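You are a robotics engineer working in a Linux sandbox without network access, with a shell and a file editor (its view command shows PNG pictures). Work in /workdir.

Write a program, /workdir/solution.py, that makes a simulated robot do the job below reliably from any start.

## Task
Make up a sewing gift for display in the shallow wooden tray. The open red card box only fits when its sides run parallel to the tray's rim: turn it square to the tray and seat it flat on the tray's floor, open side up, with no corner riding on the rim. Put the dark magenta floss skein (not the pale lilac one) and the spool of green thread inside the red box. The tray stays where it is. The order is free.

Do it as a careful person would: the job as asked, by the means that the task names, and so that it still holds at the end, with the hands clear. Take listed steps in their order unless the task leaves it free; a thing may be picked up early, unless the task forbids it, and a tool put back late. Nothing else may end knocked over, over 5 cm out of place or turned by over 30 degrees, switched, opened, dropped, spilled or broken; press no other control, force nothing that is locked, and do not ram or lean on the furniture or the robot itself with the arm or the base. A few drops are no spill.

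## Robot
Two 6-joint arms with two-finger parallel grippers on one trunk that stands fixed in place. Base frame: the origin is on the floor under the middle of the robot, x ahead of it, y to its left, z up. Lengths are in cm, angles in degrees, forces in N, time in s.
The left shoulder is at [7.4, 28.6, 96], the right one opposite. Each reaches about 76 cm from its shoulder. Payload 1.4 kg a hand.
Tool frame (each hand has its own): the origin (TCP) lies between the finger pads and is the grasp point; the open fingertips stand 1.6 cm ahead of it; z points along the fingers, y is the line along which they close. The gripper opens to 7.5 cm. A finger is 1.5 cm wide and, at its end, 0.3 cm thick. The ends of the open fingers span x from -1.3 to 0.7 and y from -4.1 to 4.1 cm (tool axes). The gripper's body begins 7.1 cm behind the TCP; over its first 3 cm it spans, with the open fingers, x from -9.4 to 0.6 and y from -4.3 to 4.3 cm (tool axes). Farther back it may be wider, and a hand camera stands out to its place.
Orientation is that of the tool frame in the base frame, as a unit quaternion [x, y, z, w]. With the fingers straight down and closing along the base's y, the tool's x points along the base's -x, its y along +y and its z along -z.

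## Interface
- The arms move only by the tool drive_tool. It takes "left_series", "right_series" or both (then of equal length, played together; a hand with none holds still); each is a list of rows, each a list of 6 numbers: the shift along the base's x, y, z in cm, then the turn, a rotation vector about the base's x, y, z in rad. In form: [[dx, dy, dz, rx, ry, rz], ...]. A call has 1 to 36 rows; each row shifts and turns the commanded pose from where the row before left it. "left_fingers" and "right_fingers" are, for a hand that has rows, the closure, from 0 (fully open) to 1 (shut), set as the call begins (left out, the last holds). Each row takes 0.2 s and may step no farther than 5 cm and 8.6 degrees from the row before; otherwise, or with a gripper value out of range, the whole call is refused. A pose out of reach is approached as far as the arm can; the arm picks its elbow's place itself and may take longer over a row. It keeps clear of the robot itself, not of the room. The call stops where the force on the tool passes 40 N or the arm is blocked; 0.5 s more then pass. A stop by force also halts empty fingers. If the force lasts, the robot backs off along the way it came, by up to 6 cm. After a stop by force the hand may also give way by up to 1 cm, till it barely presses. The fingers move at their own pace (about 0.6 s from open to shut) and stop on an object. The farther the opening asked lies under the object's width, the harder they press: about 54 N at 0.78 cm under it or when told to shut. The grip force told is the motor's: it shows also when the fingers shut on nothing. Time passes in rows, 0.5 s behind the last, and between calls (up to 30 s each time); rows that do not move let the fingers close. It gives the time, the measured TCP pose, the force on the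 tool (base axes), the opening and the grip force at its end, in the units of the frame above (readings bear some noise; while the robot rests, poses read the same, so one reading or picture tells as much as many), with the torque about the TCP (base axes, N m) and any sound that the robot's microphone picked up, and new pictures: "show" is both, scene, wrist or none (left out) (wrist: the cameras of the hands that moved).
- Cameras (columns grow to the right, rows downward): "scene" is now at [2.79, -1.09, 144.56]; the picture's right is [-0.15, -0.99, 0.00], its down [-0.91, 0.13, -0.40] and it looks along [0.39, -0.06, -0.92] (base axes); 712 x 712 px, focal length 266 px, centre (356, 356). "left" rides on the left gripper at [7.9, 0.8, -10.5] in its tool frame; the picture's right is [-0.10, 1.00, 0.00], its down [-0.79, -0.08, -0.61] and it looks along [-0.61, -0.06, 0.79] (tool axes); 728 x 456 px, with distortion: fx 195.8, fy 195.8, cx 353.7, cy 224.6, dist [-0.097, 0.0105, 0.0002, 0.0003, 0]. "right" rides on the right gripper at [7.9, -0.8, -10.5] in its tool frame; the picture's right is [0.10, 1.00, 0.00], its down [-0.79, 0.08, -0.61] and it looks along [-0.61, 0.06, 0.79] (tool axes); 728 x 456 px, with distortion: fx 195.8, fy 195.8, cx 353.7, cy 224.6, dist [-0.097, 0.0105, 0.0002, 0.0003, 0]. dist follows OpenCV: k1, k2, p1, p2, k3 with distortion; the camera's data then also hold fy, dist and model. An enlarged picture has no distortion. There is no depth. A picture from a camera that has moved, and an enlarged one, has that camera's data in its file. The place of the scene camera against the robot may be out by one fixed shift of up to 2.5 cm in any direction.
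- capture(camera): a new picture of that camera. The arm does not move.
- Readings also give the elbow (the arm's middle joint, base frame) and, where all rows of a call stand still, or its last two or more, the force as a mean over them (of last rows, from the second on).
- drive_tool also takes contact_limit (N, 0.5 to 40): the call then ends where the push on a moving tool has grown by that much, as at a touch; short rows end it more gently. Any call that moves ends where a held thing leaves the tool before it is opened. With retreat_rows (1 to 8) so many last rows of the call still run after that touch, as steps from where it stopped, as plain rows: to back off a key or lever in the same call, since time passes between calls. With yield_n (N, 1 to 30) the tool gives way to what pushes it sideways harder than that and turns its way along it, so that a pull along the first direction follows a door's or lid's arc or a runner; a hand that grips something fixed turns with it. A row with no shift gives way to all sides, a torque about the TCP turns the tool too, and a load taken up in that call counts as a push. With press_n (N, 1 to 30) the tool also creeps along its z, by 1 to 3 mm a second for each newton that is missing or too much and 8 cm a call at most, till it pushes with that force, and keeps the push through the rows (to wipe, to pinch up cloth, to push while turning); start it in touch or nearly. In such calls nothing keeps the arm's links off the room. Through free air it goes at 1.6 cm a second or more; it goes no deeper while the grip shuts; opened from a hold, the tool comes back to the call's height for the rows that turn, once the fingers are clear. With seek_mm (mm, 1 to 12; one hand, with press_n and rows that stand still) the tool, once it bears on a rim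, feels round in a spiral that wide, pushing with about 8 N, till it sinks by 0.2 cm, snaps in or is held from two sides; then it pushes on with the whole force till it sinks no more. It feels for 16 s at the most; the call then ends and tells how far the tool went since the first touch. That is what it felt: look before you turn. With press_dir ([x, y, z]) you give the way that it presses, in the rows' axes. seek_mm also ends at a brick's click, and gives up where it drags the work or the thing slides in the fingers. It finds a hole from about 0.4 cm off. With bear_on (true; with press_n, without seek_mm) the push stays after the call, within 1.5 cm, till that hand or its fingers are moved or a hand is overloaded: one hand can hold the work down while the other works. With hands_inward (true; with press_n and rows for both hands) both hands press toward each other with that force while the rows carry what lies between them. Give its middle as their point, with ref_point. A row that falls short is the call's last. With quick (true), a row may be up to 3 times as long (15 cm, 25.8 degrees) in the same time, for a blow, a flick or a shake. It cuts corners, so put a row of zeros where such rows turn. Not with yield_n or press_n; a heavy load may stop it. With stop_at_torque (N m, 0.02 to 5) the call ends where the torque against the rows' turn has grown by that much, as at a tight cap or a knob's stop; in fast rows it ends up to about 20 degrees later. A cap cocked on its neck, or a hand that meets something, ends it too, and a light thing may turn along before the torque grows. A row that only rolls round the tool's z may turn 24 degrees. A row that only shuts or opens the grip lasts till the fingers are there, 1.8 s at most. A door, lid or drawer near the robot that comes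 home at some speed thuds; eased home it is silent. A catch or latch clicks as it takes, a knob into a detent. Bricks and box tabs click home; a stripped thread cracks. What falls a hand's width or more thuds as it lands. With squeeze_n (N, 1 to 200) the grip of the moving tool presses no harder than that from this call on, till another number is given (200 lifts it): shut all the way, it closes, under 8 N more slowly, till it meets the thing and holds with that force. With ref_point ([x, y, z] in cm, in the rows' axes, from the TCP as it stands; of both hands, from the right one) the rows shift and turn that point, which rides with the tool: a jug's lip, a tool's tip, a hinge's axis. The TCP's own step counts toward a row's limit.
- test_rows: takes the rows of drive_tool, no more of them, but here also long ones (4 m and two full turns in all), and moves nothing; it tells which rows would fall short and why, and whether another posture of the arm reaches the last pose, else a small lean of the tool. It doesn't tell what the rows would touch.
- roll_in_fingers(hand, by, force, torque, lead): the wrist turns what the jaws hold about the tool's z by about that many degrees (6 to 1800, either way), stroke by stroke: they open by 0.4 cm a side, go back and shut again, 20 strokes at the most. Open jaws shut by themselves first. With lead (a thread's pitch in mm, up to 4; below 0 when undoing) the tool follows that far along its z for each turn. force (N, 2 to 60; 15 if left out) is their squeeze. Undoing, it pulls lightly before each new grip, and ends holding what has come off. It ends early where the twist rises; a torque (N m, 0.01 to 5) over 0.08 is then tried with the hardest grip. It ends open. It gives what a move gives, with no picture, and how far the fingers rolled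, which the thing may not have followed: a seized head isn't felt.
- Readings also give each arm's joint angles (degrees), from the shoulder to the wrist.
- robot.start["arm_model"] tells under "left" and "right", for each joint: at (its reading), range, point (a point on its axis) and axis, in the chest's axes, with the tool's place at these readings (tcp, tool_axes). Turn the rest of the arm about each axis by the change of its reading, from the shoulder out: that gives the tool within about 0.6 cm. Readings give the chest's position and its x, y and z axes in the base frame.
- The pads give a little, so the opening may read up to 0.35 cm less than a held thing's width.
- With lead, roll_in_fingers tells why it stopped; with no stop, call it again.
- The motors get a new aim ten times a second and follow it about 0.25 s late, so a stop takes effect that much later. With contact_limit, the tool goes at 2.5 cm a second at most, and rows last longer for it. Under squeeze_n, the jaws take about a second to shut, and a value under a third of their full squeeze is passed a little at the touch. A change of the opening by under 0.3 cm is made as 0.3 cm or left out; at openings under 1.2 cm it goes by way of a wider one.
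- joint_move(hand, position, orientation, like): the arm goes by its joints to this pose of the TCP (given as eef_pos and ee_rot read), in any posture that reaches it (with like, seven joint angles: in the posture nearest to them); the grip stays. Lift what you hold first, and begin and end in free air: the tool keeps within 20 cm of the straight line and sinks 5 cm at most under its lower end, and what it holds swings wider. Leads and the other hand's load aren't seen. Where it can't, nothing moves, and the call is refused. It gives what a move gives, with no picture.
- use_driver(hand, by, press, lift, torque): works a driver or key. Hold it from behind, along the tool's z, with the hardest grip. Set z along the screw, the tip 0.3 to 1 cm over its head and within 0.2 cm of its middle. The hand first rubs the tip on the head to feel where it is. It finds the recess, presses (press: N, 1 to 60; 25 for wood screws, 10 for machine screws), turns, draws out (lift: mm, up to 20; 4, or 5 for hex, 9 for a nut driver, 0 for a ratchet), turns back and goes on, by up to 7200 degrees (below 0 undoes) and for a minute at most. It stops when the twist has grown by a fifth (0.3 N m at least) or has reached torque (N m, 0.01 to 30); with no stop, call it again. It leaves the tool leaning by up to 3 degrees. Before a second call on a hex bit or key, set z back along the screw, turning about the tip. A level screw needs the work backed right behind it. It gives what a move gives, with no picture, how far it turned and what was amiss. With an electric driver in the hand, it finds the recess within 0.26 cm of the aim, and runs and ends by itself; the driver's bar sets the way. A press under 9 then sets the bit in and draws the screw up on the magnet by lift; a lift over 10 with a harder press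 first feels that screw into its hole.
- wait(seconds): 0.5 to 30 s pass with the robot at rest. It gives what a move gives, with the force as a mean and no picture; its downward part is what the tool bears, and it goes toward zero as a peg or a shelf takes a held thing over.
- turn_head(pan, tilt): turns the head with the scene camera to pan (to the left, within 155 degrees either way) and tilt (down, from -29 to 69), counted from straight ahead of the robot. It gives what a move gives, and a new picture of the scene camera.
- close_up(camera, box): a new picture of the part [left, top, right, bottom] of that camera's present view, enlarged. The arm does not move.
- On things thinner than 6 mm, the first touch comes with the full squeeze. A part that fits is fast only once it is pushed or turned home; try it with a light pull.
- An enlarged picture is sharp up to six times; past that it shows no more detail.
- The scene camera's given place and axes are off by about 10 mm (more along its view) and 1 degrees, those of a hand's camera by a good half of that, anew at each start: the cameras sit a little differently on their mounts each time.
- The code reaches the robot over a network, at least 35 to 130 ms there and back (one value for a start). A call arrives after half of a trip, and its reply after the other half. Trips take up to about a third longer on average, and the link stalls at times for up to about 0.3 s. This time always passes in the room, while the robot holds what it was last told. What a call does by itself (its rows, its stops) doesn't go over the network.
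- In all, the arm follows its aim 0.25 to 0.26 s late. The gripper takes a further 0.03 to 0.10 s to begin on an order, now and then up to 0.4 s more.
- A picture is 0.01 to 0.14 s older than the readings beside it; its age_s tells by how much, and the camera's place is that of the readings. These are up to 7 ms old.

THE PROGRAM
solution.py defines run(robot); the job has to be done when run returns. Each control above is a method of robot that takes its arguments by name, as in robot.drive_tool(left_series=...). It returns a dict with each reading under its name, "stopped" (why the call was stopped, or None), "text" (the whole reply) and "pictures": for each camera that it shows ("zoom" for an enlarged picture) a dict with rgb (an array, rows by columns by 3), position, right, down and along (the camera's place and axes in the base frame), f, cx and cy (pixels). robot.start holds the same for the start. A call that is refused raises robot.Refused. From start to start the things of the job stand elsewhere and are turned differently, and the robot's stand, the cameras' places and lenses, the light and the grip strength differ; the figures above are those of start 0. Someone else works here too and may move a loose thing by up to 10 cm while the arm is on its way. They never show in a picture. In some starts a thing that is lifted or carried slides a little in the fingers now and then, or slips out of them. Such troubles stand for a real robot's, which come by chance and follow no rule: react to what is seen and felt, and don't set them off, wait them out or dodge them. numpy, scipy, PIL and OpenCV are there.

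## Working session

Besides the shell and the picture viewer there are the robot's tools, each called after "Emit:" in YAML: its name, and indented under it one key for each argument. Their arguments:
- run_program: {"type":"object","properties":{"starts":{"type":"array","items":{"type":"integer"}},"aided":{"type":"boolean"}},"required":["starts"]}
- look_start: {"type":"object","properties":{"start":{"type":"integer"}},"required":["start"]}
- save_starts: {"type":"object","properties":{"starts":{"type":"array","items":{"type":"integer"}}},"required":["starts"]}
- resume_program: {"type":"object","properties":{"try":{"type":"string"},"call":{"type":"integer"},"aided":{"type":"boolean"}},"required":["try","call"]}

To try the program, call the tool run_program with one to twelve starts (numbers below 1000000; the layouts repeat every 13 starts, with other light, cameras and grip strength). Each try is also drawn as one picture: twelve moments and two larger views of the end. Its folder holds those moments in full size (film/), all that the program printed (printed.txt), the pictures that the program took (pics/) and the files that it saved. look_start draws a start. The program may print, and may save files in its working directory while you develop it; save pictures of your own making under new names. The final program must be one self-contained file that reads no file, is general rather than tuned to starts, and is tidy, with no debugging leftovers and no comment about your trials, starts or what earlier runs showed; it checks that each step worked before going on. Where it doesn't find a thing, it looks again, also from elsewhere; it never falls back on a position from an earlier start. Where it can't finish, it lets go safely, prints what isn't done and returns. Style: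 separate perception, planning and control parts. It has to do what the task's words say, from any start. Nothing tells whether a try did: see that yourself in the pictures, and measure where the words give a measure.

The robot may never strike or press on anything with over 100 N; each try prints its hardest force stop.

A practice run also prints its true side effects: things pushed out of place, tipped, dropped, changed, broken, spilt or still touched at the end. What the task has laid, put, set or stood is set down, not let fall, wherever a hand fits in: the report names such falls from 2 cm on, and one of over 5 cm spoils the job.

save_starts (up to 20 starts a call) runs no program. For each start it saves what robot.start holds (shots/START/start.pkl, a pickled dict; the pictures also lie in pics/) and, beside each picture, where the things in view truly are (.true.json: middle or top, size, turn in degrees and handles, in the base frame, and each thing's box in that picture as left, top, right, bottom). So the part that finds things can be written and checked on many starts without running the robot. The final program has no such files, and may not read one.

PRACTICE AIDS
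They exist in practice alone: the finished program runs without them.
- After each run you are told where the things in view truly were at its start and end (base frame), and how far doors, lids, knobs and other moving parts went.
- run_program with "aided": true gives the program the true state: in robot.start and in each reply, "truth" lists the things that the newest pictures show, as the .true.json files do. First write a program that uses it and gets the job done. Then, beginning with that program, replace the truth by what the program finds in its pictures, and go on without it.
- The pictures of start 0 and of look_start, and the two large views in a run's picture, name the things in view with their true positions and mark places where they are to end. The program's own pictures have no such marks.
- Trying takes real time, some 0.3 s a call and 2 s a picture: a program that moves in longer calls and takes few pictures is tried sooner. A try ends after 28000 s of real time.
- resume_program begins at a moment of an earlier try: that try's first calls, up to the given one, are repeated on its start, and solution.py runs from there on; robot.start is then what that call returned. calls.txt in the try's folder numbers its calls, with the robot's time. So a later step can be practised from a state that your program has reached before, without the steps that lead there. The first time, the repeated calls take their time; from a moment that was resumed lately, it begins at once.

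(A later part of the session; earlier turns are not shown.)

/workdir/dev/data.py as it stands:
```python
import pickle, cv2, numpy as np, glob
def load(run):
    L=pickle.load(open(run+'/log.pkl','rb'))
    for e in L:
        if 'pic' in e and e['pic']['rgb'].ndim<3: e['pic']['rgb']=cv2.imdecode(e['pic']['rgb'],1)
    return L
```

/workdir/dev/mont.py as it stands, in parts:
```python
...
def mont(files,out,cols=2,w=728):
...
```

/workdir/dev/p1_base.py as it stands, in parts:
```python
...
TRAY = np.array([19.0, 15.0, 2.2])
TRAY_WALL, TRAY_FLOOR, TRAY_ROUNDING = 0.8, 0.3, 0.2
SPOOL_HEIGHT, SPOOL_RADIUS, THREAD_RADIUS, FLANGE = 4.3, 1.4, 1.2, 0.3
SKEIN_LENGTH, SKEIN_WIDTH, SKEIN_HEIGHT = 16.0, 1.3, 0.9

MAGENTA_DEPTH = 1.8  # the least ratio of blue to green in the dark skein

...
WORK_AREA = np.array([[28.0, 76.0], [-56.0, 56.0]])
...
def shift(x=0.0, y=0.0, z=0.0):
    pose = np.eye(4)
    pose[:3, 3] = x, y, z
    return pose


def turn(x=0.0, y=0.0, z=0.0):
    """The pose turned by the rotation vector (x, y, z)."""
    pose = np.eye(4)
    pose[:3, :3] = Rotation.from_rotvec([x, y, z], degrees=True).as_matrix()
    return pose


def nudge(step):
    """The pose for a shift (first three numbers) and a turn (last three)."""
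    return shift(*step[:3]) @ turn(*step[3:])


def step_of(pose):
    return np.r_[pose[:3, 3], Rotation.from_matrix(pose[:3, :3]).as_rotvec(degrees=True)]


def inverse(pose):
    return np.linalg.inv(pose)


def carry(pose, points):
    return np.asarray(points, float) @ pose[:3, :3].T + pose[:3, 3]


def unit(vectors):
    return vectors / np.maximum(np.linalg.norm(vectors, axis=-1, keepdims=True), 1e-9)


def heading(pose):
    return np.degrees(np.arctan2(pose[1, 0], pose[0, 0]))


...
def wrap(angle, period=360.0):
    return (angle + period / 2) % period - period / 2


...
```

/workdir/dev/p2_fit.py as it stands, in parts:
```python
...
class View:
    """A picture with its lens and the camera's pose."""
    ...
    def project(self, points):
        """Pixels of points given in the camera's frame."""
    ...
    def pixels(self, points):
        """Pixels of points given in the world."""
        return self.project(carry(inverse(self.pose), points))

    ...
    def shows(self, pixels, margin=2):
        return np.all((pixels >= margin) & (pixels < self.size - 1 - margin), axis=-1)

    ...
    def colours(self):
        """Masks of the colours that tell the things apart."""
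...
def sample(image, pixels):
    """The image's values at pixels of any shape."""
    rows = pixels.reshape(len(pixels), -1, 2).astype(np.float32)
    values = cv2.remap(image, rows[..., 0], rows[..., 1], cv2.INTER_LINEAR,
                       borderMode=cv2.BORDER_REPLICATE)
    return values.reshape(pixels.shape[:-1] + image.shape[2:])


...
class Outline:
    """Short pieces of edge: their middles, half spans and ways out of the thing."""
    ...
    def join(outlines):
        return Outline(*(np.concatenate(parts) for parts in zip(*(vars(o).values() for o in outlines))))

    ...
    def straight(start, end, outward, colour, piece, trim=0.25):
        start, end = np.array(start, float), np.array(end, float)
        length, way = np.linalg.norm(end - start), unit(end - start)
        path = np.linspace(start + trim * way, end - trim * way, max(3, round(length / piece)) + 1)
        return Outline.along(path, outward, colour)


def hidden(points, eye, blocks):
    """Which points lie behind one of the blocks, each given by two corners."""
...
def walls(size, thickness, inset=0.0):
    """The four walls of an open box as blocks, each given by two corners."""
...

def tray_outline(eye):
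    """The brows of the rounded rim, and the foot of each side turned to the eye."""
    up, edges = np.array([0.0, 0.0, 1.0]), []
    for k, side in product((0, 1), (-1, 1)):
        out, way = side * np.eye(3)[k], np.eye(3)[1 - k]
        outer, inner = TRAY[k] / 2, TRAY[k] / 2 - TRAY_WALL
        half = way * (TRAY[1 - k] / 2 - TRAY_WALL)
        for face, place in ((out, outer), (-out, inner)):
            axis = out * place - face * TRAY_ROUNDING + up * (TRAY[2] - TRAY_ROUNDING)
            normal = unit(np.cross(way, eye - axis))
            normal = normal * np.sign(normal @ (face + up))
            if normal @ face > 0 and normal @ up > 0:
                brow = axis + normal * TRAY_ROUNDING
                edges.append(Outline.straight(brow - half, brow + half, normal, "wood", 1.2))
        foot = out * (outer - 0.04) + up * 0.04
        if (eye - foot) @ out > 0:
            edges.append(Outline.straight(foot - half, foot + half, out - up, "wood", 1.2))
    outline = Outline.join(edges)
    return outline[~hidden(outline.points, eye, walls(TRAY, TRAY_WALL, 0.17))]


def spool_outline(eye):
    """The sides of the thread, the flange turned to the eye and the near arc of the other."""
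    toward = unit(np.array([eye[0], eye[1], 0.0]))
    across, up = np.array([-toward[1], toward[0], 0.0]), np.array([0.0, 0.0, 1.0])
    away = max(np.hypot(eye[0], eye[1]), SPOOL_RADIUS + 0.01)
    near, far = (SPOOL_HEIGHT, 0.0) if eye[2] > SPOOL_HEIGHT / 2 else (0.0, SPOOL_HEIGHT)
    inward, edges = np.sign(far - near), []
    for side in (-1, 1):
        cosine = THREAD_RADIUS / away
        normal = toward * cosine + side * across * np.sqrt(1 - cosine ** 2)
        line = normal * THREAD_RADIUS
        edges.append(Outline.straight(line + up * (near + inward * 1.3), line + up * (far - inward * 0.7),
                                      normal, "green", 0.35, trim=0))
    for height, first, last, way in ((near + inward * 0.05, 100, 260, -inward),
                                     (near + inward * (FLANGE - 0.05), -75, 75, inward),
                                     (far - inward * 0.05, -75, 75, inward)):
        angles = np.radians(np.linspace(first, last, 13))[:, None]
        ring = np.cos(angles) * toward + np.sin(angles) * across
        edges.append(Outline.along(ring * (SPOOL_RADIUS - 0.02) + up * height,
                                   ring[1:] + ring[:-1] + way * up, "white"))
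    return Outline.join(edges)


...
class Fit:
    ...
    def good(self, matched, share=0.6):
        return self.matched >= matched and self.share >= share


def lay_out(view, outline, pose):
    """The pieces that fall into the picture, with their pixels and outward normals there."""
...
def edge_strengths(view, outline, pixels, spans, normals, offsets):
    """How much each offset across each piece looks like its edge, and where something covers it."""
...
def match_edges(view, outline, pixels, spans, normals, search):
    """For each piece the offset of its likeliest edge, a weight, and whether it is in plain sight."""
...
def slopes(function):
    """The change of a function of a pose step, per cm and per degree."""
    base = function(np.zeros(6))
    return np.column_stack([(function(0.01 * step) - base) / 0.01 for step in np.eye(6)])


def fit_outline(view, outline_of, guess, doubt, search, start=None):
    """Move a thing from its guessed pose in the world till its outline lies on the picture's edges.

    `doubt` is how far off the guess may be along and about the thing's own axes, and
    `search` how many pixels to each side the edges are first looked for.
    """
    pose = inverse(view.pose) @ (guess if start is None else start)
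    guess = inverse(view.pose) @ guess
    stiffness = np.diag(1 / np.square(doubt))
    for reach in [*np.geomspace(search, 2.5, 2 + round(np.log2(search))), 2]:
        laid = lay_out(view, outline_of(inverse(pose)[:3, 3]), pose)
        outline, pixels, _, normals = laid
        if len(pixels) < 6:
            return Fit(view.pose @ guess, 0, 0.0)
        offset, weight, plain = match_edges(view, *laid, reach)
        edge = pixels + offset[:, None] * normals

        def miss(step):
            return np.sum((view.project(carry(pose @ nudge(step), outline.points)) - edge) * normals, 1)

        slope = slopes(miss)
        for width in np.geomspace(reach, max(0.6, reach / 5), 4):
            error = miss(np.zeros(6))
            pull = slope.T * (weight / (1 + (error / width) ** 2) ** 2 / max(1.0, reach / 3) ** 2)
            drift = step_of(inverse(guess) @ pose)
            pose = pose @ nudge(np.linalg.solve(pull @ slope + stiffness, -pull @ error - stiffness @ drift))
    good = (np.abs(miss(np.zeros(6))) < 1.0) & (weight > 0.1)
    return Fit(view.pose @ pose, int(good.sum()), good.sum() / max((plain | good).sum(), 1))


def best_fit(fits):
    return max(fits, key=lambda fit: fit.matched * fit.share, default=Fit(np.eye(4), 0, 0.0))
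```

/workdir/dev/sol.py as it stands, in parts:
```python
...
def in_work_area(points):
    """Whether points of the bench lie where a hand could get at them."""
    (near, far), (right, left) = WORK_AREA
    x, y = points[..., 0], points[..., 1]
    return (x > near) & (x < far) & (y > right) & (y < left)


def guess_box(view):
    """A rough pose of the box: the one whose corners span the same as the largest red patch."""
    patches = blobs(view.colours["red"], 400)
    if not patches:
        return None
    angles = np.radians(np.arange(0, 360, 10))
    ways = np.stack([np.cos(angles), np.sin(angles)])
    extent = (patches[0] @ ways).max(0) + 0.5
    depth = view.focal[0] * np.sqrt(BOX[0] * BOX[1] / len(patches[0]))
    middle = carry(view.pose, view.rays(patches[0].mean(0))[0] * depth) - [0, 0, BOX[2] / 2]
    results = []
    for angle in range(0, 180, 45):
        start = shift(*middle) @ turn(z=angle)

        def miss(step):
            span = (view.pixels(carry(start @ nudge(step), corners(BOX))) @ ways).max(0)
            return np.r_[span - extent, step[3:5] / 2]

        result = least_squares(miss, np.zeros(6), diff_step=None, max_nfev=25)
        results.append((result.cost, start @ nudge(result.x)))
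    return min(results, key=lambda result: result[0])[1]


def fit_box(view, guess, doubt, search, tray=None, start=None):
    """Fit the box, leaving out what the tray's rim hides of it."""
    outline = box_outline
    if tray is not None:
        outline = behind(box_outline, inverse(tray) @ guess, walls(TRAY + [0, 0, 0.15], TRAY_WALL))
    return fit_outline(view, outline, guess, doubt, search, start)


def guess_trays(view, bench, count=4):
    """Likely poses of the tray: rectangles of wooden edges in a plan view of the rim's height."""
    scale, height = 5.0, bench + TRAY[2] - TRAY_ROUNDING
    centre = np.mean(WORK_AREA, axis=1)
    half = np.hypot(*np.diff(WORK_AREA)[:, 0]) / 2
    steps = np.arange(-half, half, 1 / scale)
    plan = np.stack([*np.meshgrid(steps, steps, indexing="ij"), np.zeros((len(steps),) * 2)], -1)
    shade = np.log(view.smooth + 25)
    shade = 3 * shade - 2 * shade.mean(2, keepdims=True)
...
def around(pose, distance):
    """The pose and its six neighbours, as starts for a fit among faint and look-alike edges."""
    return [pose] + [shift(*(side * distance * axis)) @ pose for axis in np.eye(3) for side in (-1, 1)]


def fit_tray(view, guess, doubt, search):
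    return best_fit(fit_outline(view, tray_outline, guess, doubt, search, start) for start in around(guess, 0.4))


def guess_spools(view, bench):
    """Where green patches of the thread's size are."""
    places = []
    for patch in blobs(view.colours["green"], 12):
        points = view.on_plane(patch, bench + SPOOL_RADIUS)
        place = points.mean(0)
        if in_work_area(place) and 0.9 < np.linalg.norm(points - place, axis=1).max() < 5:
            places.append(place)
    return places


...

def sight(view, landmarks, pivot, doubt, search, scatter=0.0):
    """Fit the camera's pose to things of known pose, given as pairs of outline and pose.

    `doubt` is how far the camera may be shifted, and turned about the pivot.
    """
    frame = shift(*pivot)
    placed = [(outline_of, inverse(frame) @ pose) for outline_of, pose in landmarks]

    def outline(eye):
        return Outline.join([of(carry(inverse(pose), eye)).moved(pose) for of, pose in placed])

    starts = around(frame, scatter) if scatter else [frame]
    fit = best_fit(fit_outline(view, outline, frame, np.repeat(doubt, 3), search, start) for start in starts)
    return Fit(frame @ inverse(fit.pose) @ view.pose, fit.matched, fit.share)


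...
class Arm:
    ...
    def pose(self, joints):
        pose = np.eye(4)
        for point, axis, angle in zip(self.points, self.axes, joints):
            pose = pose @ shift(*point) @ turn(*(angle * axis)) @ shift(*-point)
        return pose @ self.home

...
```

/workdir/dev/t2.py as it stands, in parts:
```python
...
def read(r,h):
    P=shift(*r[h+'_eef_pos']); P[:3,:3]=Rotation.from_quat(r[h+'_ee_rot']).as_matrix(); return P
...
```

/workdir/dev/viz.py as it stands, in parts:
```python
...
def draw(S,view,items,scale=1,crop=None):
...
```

View /workdir/tmp/a.png

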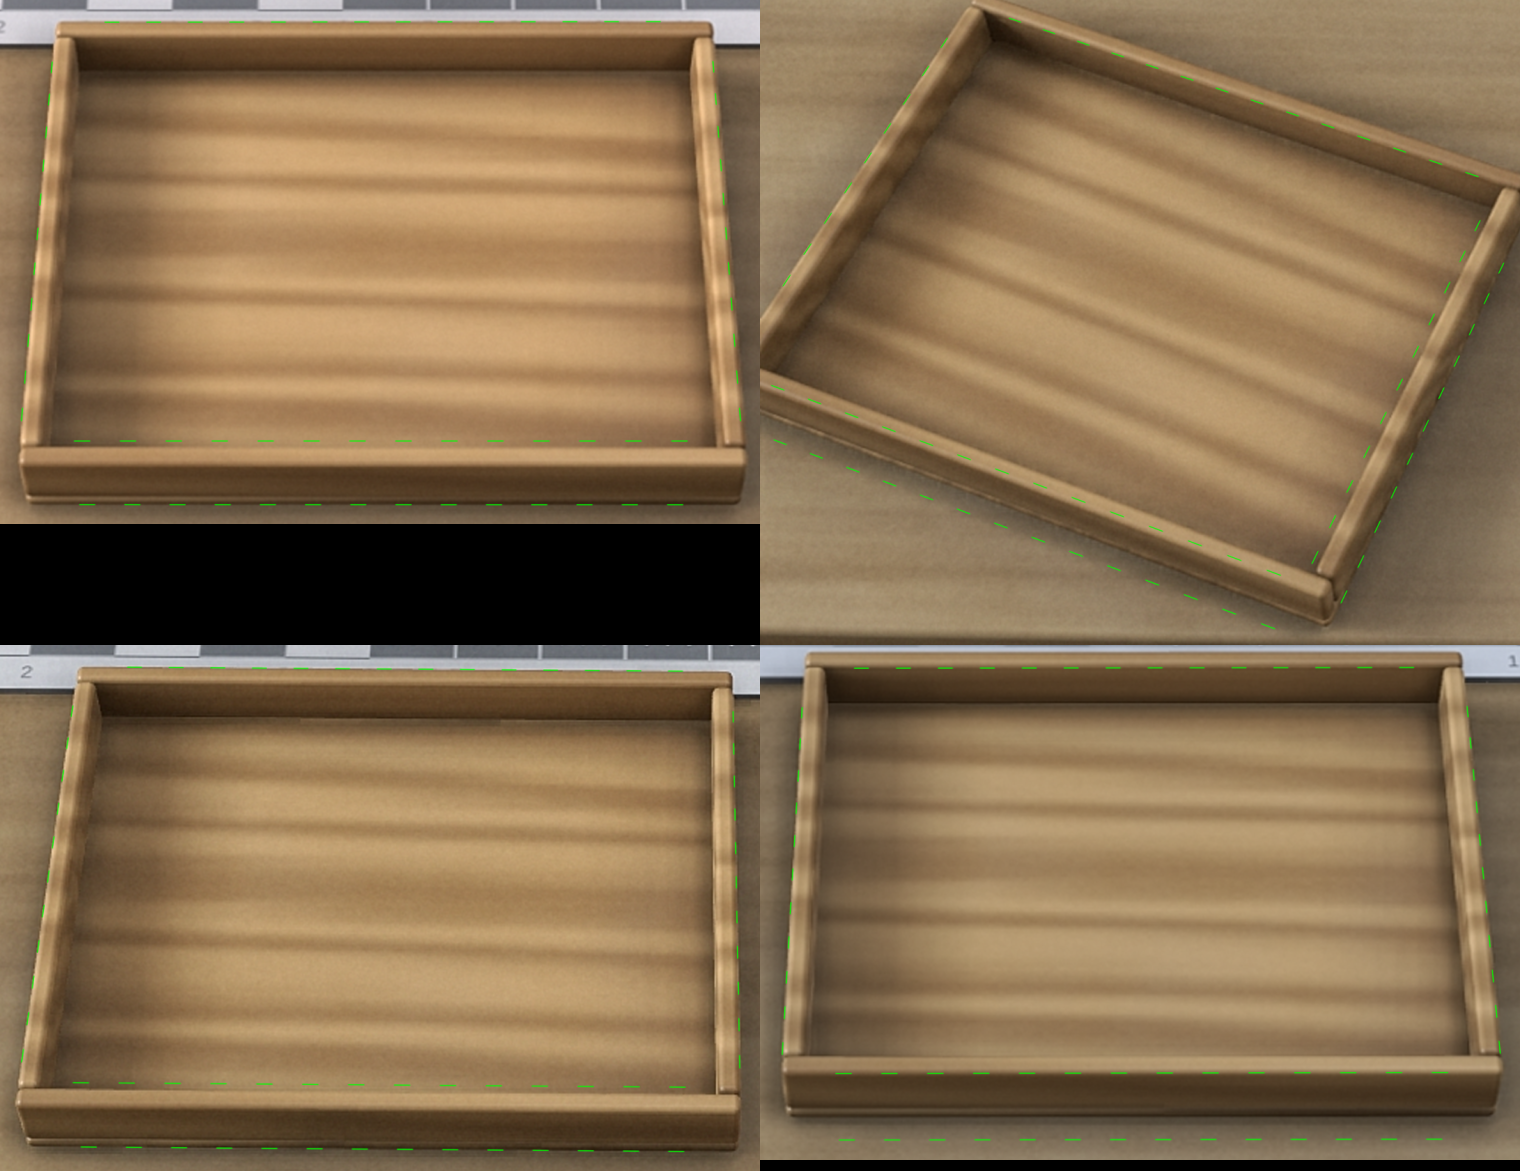

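```bash
cd /workdir; cat > dev/t6.py <<'EOF'
import sys,time; sys.path.insert(0,'/workdir/dev')
from data import *; import sol as S; from sol import *; from viz import draw; from mont import mont
from scipy.signal import find_peaks
np.set_printoptions(precision=2, suppress=True, linewidth=200)
def tp(T,n): t=T[n]; return shift(t['centre'][0],t['centre'][1],76)@turn(z=t['yaw'])
for run in ['13','15','16','17']:
    L=load('/workdir/runs/004_start'+run); T=L[0]['truth']
    wide,vb,vt,vs=[View(e['pic']) for e in L[:4]]
    f=fit_box(vb,tp(T,'red gift box'),[5,5,5,5,5,10],60); C=tp(T,'red gift box')@inverse(f.pose)
    vt.pose=C@vt.pose; P=tp(T,'floss tray'); eye=carry(inverse(P),vt.pose[:3,3])
    print(run,'eye',eye)
    for k in (0,1):
        s=np.arange(-12,12,0.02); o=np.linspace(-3,3,40)
        pts=np.zeros((len(s),len(o),3)); pts[...,k]=s[:,None]; pts[...,1-k]=o; pts[...,2]=2.2
        prof=np.log(sample(vt.smooth,vt.pixels(carry(P,pts))).mean(1)+25).mean(1); g=np.gradient(prof,s)
        pk=find_peaks(np.abs(g),height=0.45)[0]; pk=[p for p in pk if abs(s[p])>4.5]
        print('  axis',k,' '.join('%.2f(%+.1f)'%(s[p],g[p]) for p in pk))
EOF
python3 dev/t6.py
```

```text
13 eye [  0.41 -47.44  69.07]
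  axis 0 -9.68(-0.5) -9.56(+5.3) -9.42(-1.6) -9.10(-2.7) -8.76(-0.9) 8.38(-0.6) 8.54(-0.7) 8.68(+4.4) 8.90(+2.1) 9.04(-1.3) 9.36(-2.7) 9.46(-2.2)
  axis 1 -9.18(-0.5) -8.84(-0.8) -8.56(-3.6) -8.44(+2.4) -8.32(-0.9) -7.42(+4.0) -6.86(-1.0) -5.40(+0.5) -4.66(-0.6) 4.84(-0.5) 5.16(-0.8) 5.48(-0.9) 5.74(-2.5) 5.88(+0.9) 6.98(+2.2) 7.28(-0.6) 7.54(+3.1) 7.96(-2.5) 10.36(+1.3)
15 eye [  6.72 -49.16  70.41]
  axis 0 -9.62(+5.3) -9.50(-1.7) -9.18(-2.5) -9.06(-1.5) -8.86(-0.5) 8.42(-0.7) 8.60(-0.6) 8.72(+5.6) 8.94(-1.4) 9.26(-2.8) 9.38(-2.2)
  axis 1 -10.92(-1.0) -9.24(-0.5) -9.08(-1.0) -8.86(-3.5) -8.76(+2.0) -8.62(-1.2) -7.68(+3.9) -7.16(-1.1) -5.66(+0.5) -4.94(-0.6) 4.82(-0.8) 5.10(-0.7) 5.40(-3.7) 5.56(+0.6) 5.64(+0.8) 6.66(+2.3) 6.96(-0.6) 7.24(+3.8) 7.60(-1.8) 7.66(-1.5) 10.08(+1.8) 10.18(-0.5) 11.94(-3.6)
16 eye [ -2.67 -55.98  71.28]
  axis 0 -9.98(-0.5) -9.50(+5.2) -9.34(-1.2) -9.02(-2.2) -8.74(-0.9) 8.40(-0.7) 8.70(+3.7) 8.96(+2.1) 9.12(-0.9) 9.44(-2.2) 9.50(-2.1)
  axis 1 -8.86(-1.2) -8.60(-3.1) -8.48(+1.8) -8.30(-0.6) -7.22(+3.2) -6.68(-0.9) -5.46(+0.5) -5.32(+0.5) -4.66(-0.5) 5.16(-0.7) 5.52(-0.9) 5.76(-3.5) 5.88(+0.9) 6.00(+0.7) 7.14(+2.1) 7.46(-0.5) 7.72(+2.8) 7.96(-2.3) 10.36(+1.4) 10.54(-0.5)
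17 eye [-50.41  -1.01  69.94]
  axis 0 -11.12(-0.6) -10.90(-1.2) -10.64(-2.8) -10.50(+1.8) -10.38(-1.7) -9.48(+3.1) -8.94(-1.1) 7.20(-0.7) 7.48(-1.9) 8.90(+2.5) 9.46(+1.7) 10.48(-2.4) 10.98(+0.5) 11.14(-0.5) 11.62(+0.5) 11.76(-0.5)
  axis 1 -7.36(+2.3) -7.04(+0.9) -6.88(-2.3) -6.74(-3.5) -6.58(+1.0) -6.54(+1.0) 6.10(-0.5) 6.76(+1.1) 7.06(+1.8) 7.24(-0.5) 7.38(+1.1) 7.52(-4.0) 7.74(+0.5) 7.86(+0.5)
```

```bash
cd /workdir; python3 - <<'EOF'
s=open('dev/p1_base.py').read()
s=s.replace("TRAY_WALL, TRAY_FLOOR, TRAY_ROUNDING = 0.8, 0.3, 0.2\n","TRAY_WALL, TRAY_FLOOR = 0.8, 0.3\nRIM_WIDTH, RIM_HEIGHT, RIM_ROUNDING, RIM_CREASE, RIM_UNDERCUT = 0.7, 2.2, 0.25, 0.6, 0.15  # as the rim looks\n")
s=s.replace("MAGENTA_DEPTH = 1.8","MAGENTA_DEPTH = 1.6")
open('dev/p1_base.py','w').write(s)
s=open('dev/p2_fit.py').read()
a=s.index('def tray_outline'); b=s.index('def spool_outline')
s=s[:a]+'''def tray_outline(eye):
    """The two rounded top edges of each bar of the rim, and the foot of each face turned to the eye."""
    up, edges = np.array([0.0, 0.0, 1.0]), []
    for k, side in product((0, 1), (-1, 1)):
        out, way = side * np.eye(3)[k], np.eye(3)[1 - k]
        half, outer, inner = way * (TRAY[1 - k] / 2 - TRAY_WALL), out * TRAY / 2, out * (TRAY / 2 - RIM_WIDTH)
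        for face, place, foot in ((out, outer, outer - out * RIM_UNDERCUT), (-out, inner, inner + up * RIM_CREASE)):
            axis = place - face * RIM_ROUNDING + up * (RIM_HEIGHT - RIM_ROUNDING)
            normal = unit(np.cross(way, eye - axis))
            normal = normal * np.sign(normal @ (face + up))
            facing = unit(eye - axis) @ face
            if facing > 0.15:
                edges.append(Outline.straight(foot - half, foot + half, face, "wood", 1.2))
                normal = unit(face + up)
            brow = axis + normal * RIM_ROUNDING
            if not 0.03 < facing <= 0.15:
                edges.append(Outline.straight(brow - half, brow + half, face - up * (facing > 0), "wood", 1.2))
    outline = Outline.join(edges)
    return outline[~hidden(outline.points, eye, walls(TRAY, RIM_WIDTH, 0.2))]


'''+s[b:]
s=s.replace('''def fit_outline(view, outline_of, guess, doubt, search, start=None):''','''def likeliest_pose(view, outline_of, guess, doubt):
    """Of many poses scattered round the guess, the one with the most edge under its outline.

    This settles which is which among faint edges that run side by side.
    """
    pose = inverse(view.pose) @ guess
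    laid = lay_out(view, outline_of(inverse(pose)[:3, 3]), pose)
    outline, pixels, _, normals = laid
    if len(pixels) < 6:
        return guess
    slope = slopes(lambda step: np.sum(view.project(carry(pose @ nudge(step), outline.points)) * normals, 1))
    reach = np.clip(3 * np.linalg.norm(slope * doubt, axis=1).max(), 4, 60)
    offsets = np.arange(-reach, reach, 0.5)
    strength = edge_strengths(view, *laid, offsets)[0]
    strength = np.pad(np.sqrt(np.maximum(strength, 0.015)), ((0, 0), (1, 1)))
    dice, steps = np.random.default_rng(0), np.zeros((1, 6))
    for scatter, slack in ((1.0, 5), (0.4, 5), (0.25, 3), (0.15, 3), (0.08, 1), (0.04, 1)):
        steps = np.vstack([steps, dice.choice(steps, 6000) + scatter * dice.normal(size=(6000, 6))])
        places = np.clip(np.round(2 * ((steps * doubt) @ slope.T + reach)).astype(int) + 1, 0, len(offsets) + 1)
        score = ndimage.maximum_filter1d(strength, slack, axis=1)[np.arange(len(pixels)), places].sum(1)
        steps = steps[np.argsort(0.15 * np.sum(steps ** 2, 1) - score)[:round(250 * scatter)]]
    return guess @ nudge(steps[0] * doubt)


def fit_outline(view, outline_of, guess, doubt, search=None):''')
s=s.replace('''    `search` how many pixels to each side the edges are first looked for.
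    """
    pose = inverse(view.pose) @ (guess if start is None else start)
    guess = inverse(view.pose) @ guess
''','''    `search` how many pixels to each side plain edges are first looked for; without
    it, the fit begins at the likeliest pose.
    """
    start = guess if search else likeliest_pose(view, outline_of, guess, np.asarray(doubt))
    pose, guess, search = inverse(view.pose) @ start, inverse(view.pose) @ guess, search or 2.5
''')
open('dev/p2_fit.py','w').write(s)
s=open('dev/p3_find.py').read()
a=s.index('def guess_trays'); b=s.index('def guess_spools')
s=s[:a]+'''def rim_score(shade, wood, size, scale):
    """For each pixel of a plan view, how much an upright rectangle round it looks like a wooden rim."""
    score = 1.0
    for k in (0, 1):
        length = round((size[1 - k] - 2 * TRAY_WALL) * scale)
        window = (length // 2, 1) if k == 0 else (1, length // 2)
        edge = cv2.blur(np.roll(shade, 1, k) - np.roll(shade, -1, k), window)
        edge = cv2.blur(np.minimum(np.sqrt(cv2.transform(edge * edge, np.ones((1, 3)))), 0.4), window)
        rim = cv2.blur(cv2.blur(wood, window), window)
        for side in (-1, 1):
            outer, middle, inner = (round(side * scale * (size[k] / 2 - part * RIM_WIDTH)) for part in (0.1, 0.5, 0.9))
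            score = score * (np.roll(edge, outer, k) + np.roll(edge, inner, k)) * np.roll(rim, middle, k) ** 2
    return score


def guess_trays(view, bench, count=3):
    """Likely poses of the tray, from plan views at the rim's height turned every way."""
    scale, half = 5.0, np.linalg.norm(np.diff(WORK_AREA)) / 2
    steps = np.arange(-half, half, 1 / scale)
    grid = np.stack(np.meshgrid(steps, steps, 0.0, indexing="ij"), -1)[:, :, 0]
    points = grid + [*WORK_AREA.mean(1), bench + RIM_HEIGHT]
    pixels = view.pixels(points)
    shade = np.log(sample(view.smooth, pixels) + 25)
    layers = (3 * shade - 2 * shade.mean(2, keepdims=True), sample(view.colours["wood"], pixels),
              in_work_area(points).astype(np.float32))
    found = []
    for angle in np.arange(0, 90, 2.5):
        turning = cv2.getRotationMatrix2D((half * scale, half * scale), -angle, 1)
        shade, wood, area = (cv2.warpAffine(layer, turning, (len(steps),) * 2) for layer in layers)
        for quarter in (0, 1):
            score = area * rim_score(shade, wood, TRAY[[quarter, 1 - quarter]], scale)
            best = np.unravel_index(score.argmax(), score.shape)
            pose = shift(*WORK_AREA.mean(1), bench) @ turn(z=angle) @ shift(*grid[best]) @ turn(z=90 * quarter)
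            found.append((score[best], pose))
    poses = []
    for _, pose in sorted(found, key=lambda item: -item[0]):
        if all(np.linalg.norm(pose[:2, 3] - other[:2, 3]) > 1.5
               or abs(wrap(heading(pose) - heading(other), 180)) > 8 for other in poses):
            poses.append(pose)
    return poses[:count]


'''+s[b:]
s=s.replace("def fit_box(view, guess, doubt, search, tray=None, start=None):","def fit_box(view, guess, doubt, search, tray=None):").replace("guess, doubt, search, start)\n\n\ndef rim","guess, doubt, search)\n\n\ndef rim")
s=s.replace("def sight(view, landmarks, pivot, doubt, search, scatter=0.0):","def sight(view, landmarks, pivot, doubt, search=None):")
s=s.replace('''    starts = around(frame, scatter) if scatter else [frame]
    fit = best_fit(fit_outline(view, outline, frame, np.repeat(doubt, 3), search, start) for start in starts)
''','''    fit = fit_outline(view, outline, frame, np.repeat(doubt, 3), search)
''')
s=s.replace("diff_step=None, ","")
open('dev/p3_find.py','w').write(s)
EOF
cat dev/p[1-4]_*.py > dev/sol.py
cat > dev/t7.py <<'EOF'
import sys,time; sys.path.insert(0,'/workdir/dev')
from data import *; import sol as S; from sol import *; from viz import draw; from mont import mont
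np.set_printoptions(precision=2, suppress=True, linewidth=200)
def tp(T,n): t=T[n]; return shift(t['centre'][0],t['centre'][1],76)@turn(z=t['yaw'])
views=[]
for run in sorted(glob.glob('/workdir/runs/004_*')):
    L=load(run); T=L[0]['truth']; B=tp(T,'red gift box'); P=tp(T,'floss tray')
    for e in L:
        if e['tag'] not in('tray','right tray','left tray','right spool'): continue
        v=View(e['pic']); vb=View(L[1]['pic']) if e['tag']=='tray' else v
        f=fit_box(vb,B,[5,5,5,5,5,10],60)
        if not f.good(45): continue
        v.pose=B@inverse(f.pose)@v.pose
        if not v.shows(v.pixels(P[:3,3]),60): continue
        views.append([run[-2:]+e['tag'],v,P,P])
names=['RIM_WIDTH','RIM_HEIGHT','RIM_ROUNDING','RIM_CREASE','RIM_UNDERCUT','W']
def setp(n,d):
    if n=='W': S.TRAY[1]+=d
    else: setattr(S,n,getattr(S,n)+d)
for it in range(4):
    H=np.zeros((6,6)); g=np.zeros(6); out=[]
    for w in views:
        tag,v,P,last=w
        f=fit_outline(v,tray_outline,P,[0.6,0.6,0.4,1,1,1.5]); w[3]=f.pose
        out.append('%s %d %.2f %s'%(tag,f.matched,f.share,step_of(inverse(P)@f.pose)))
        if f.share<0.7: continue
        pose=inverse(v.pose)@f.pose; eye=inverse(pose)[:3,3]; o=tray_outline(eye)
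        laid=lay_out(v,o,pose); o2,px,_,n=laid; off,wt,_=match_edges(v,*laid,2.5)
        J=slopes(lambda s:np.sum(v.project(carry(pose@nudge(s),o2.points))*n,1)); G=[]
        for nm in names:
            setp(nm,1e-4); l2=lay_out(v,tray_outline(eye),pose); setp(nm,-1e-4)
            if len(l2[1])!=len(px): break
            G.append(np.sum((l2[1]-px)*n,1)/1e-4)
        if len(G)<6: continue
        G=np.array(G).T; W=wt/(1+(off/1.0)**2)**2
        A=(J.T*W)@J+1e-3*np.eye(6); Bm=(J.T*W)@G; 
        H+=(G.T*W)@G-Bm.T@np.linalg.solve(A,Bm); g+=(G.T*W)@off-Bm.T@np.linalg.solve(A,(J.T*W)@off)
    d=np.linalg.solve(H+np.diag([1,1,1,1,1,1]),g)
    for nm,x in zip(names,d): setp(nm,x)
    print([round(getattr(S,n),3) for n in names[:5]],S.TRAY,'sd',np.sqrt(np.diag(np.linalg.inv(H)))*0.5, 'mean share',np.mean([float(o.split('[')[0].split()[-1]) for o in out]))
print('\n'.join(out))
mont([draw(S,w[1],[(tray_outline,w[3],(0,255,0))],3,10) for w in views[:4]],'/workdir/tmp/a.png',2,740)
EOF
python3 dev/t7.py
```

```text
[np.float64(0.61), np.float64(2.06), np.float64(0.096), np.float64(0.491), np.float64(0.052)] [19.   14.98  2.2 ] sd [0.01 0.03 0.03 0.03 0.02 0.01] mean share 0.8060714285714284
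[np.float64(0.57), np.float64(1.998), np.float64(0.031), np.float64(0.43), np.float64(0.013)] [19.   14.99  2.2 ] sd [0.01 0.02 0.02 0.02 0.01 0.01] mean share 0.8167857142857144
[np.float64(0.55), np.float64(1.968), np.float64(-0.003), np.float64(0.399), np.float64(-0.009)] [19.  15.   2.2] sd [0.01 0.02 0.01 0.02 0.01 0.01] mean share 0.8175000000000001
[np.float64(0.543), np.float64(1.96), np.float64(-0.015), np.float64(0.389), np.float64(-0.018)] [19.   15.01  2.2 ] sd [0.01 0.02 0.01 0.02 0.01 0.01] mean share 0.8182142857142857
13tray 105 0.99 [-0.05  0.04  0.26 -0.38  0.2  -0.14]
13right spool 88 0.85 [-0.18  0.05  0.56  0.48  0.45 -0.23]
13right tray 84 0.71 [-0.86  0.07  0.43  1.01 -0.76 -0.7 ]
13left tray 41 0.71 [-1.03  0.43  0.    0.12 -0.13 -0.09]
13left tray 139 0.93 [-0.85  0.03  0.26  0.09 -0.41 -0.04]
14tray 133 0.89 [-0.23  0.4   0.02 -0.16  0.   -0.84]
14right spool 69 0.54 [-0.92  0.33  0.23  0.08  1.02 -1.18]
14right tray 101 0.83 [-0.71 -0.2   0.49  0.02  0.05 -0.76]
14left tray 98 0.88 [-0.69  0.16 -0.03  1.29  0.54 -0.7 ]
15tray 136 0.98 [-0.22  0.09 -0.23 -0.01  0.01  0.34]
15right spool 110 0.80 [-0.5  -0.44  0.64  0.11  0.53  0.67]
15left tray 72 0.67 [-0.91  0.46  0.01  0.25  0.16  0.17]
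15left tray 119 0.98 [-0.63 -0.22  0.36  0.63 -0.06  0.75]
16tray 104 0.98 [-0.02  0.43 -0.01 -0.11  0.14 -0.48]
16right spool 95 0.79 [-0.13  0.34  0.53  0.89  0.42 -0.63]
16right tray 84 0.63 [-0.89  0.23  0.27  0.08  0.13 -0.38]
16left tray 73 0.78 [-0.64  0.65  0.09  0.2  -0.08 -0.37]
16left tray 110 0.90 [-0.49 -0.13  0.3   1.68  0.18 -0.05]
17tray 90 0.96 [ 0.09  0.04  0.09  0.04  0.25 -0.41]
17right spool 109 0.84 [-0.03  0.31  0.37  0.2  -0.08 -0.32]
17right tray 106 0.79 [-0.23  0.4   0.59  0.58 -0.13  0.1 ]
17left tray 71 0.72 [ 0.94  1.55  0.17  0.15 -0.47 -0.49]
17left tray 112 0.89 [-0.19  0.94  0.51 -0.12 -0.91  0.42]
19tray 109 0.74 [ 0.06  0.2   0.05 -0.23 -0.06 -0.46]
19right spool 75 0.66 [-0.24  0.15  0.6  -0.14  0.23 -0.61]
19right tray 105 0.84 [-0.14  0.57  0.16  0.65  0.65 -0.14]
19left tray 103 0.77 [-0.73  0.63  0.34 -0.14 -0.16 -0.29]
19left tray 129 0.86 [-0.65  0.65 -0.18 -0.37 -1.11 -0.56]
```

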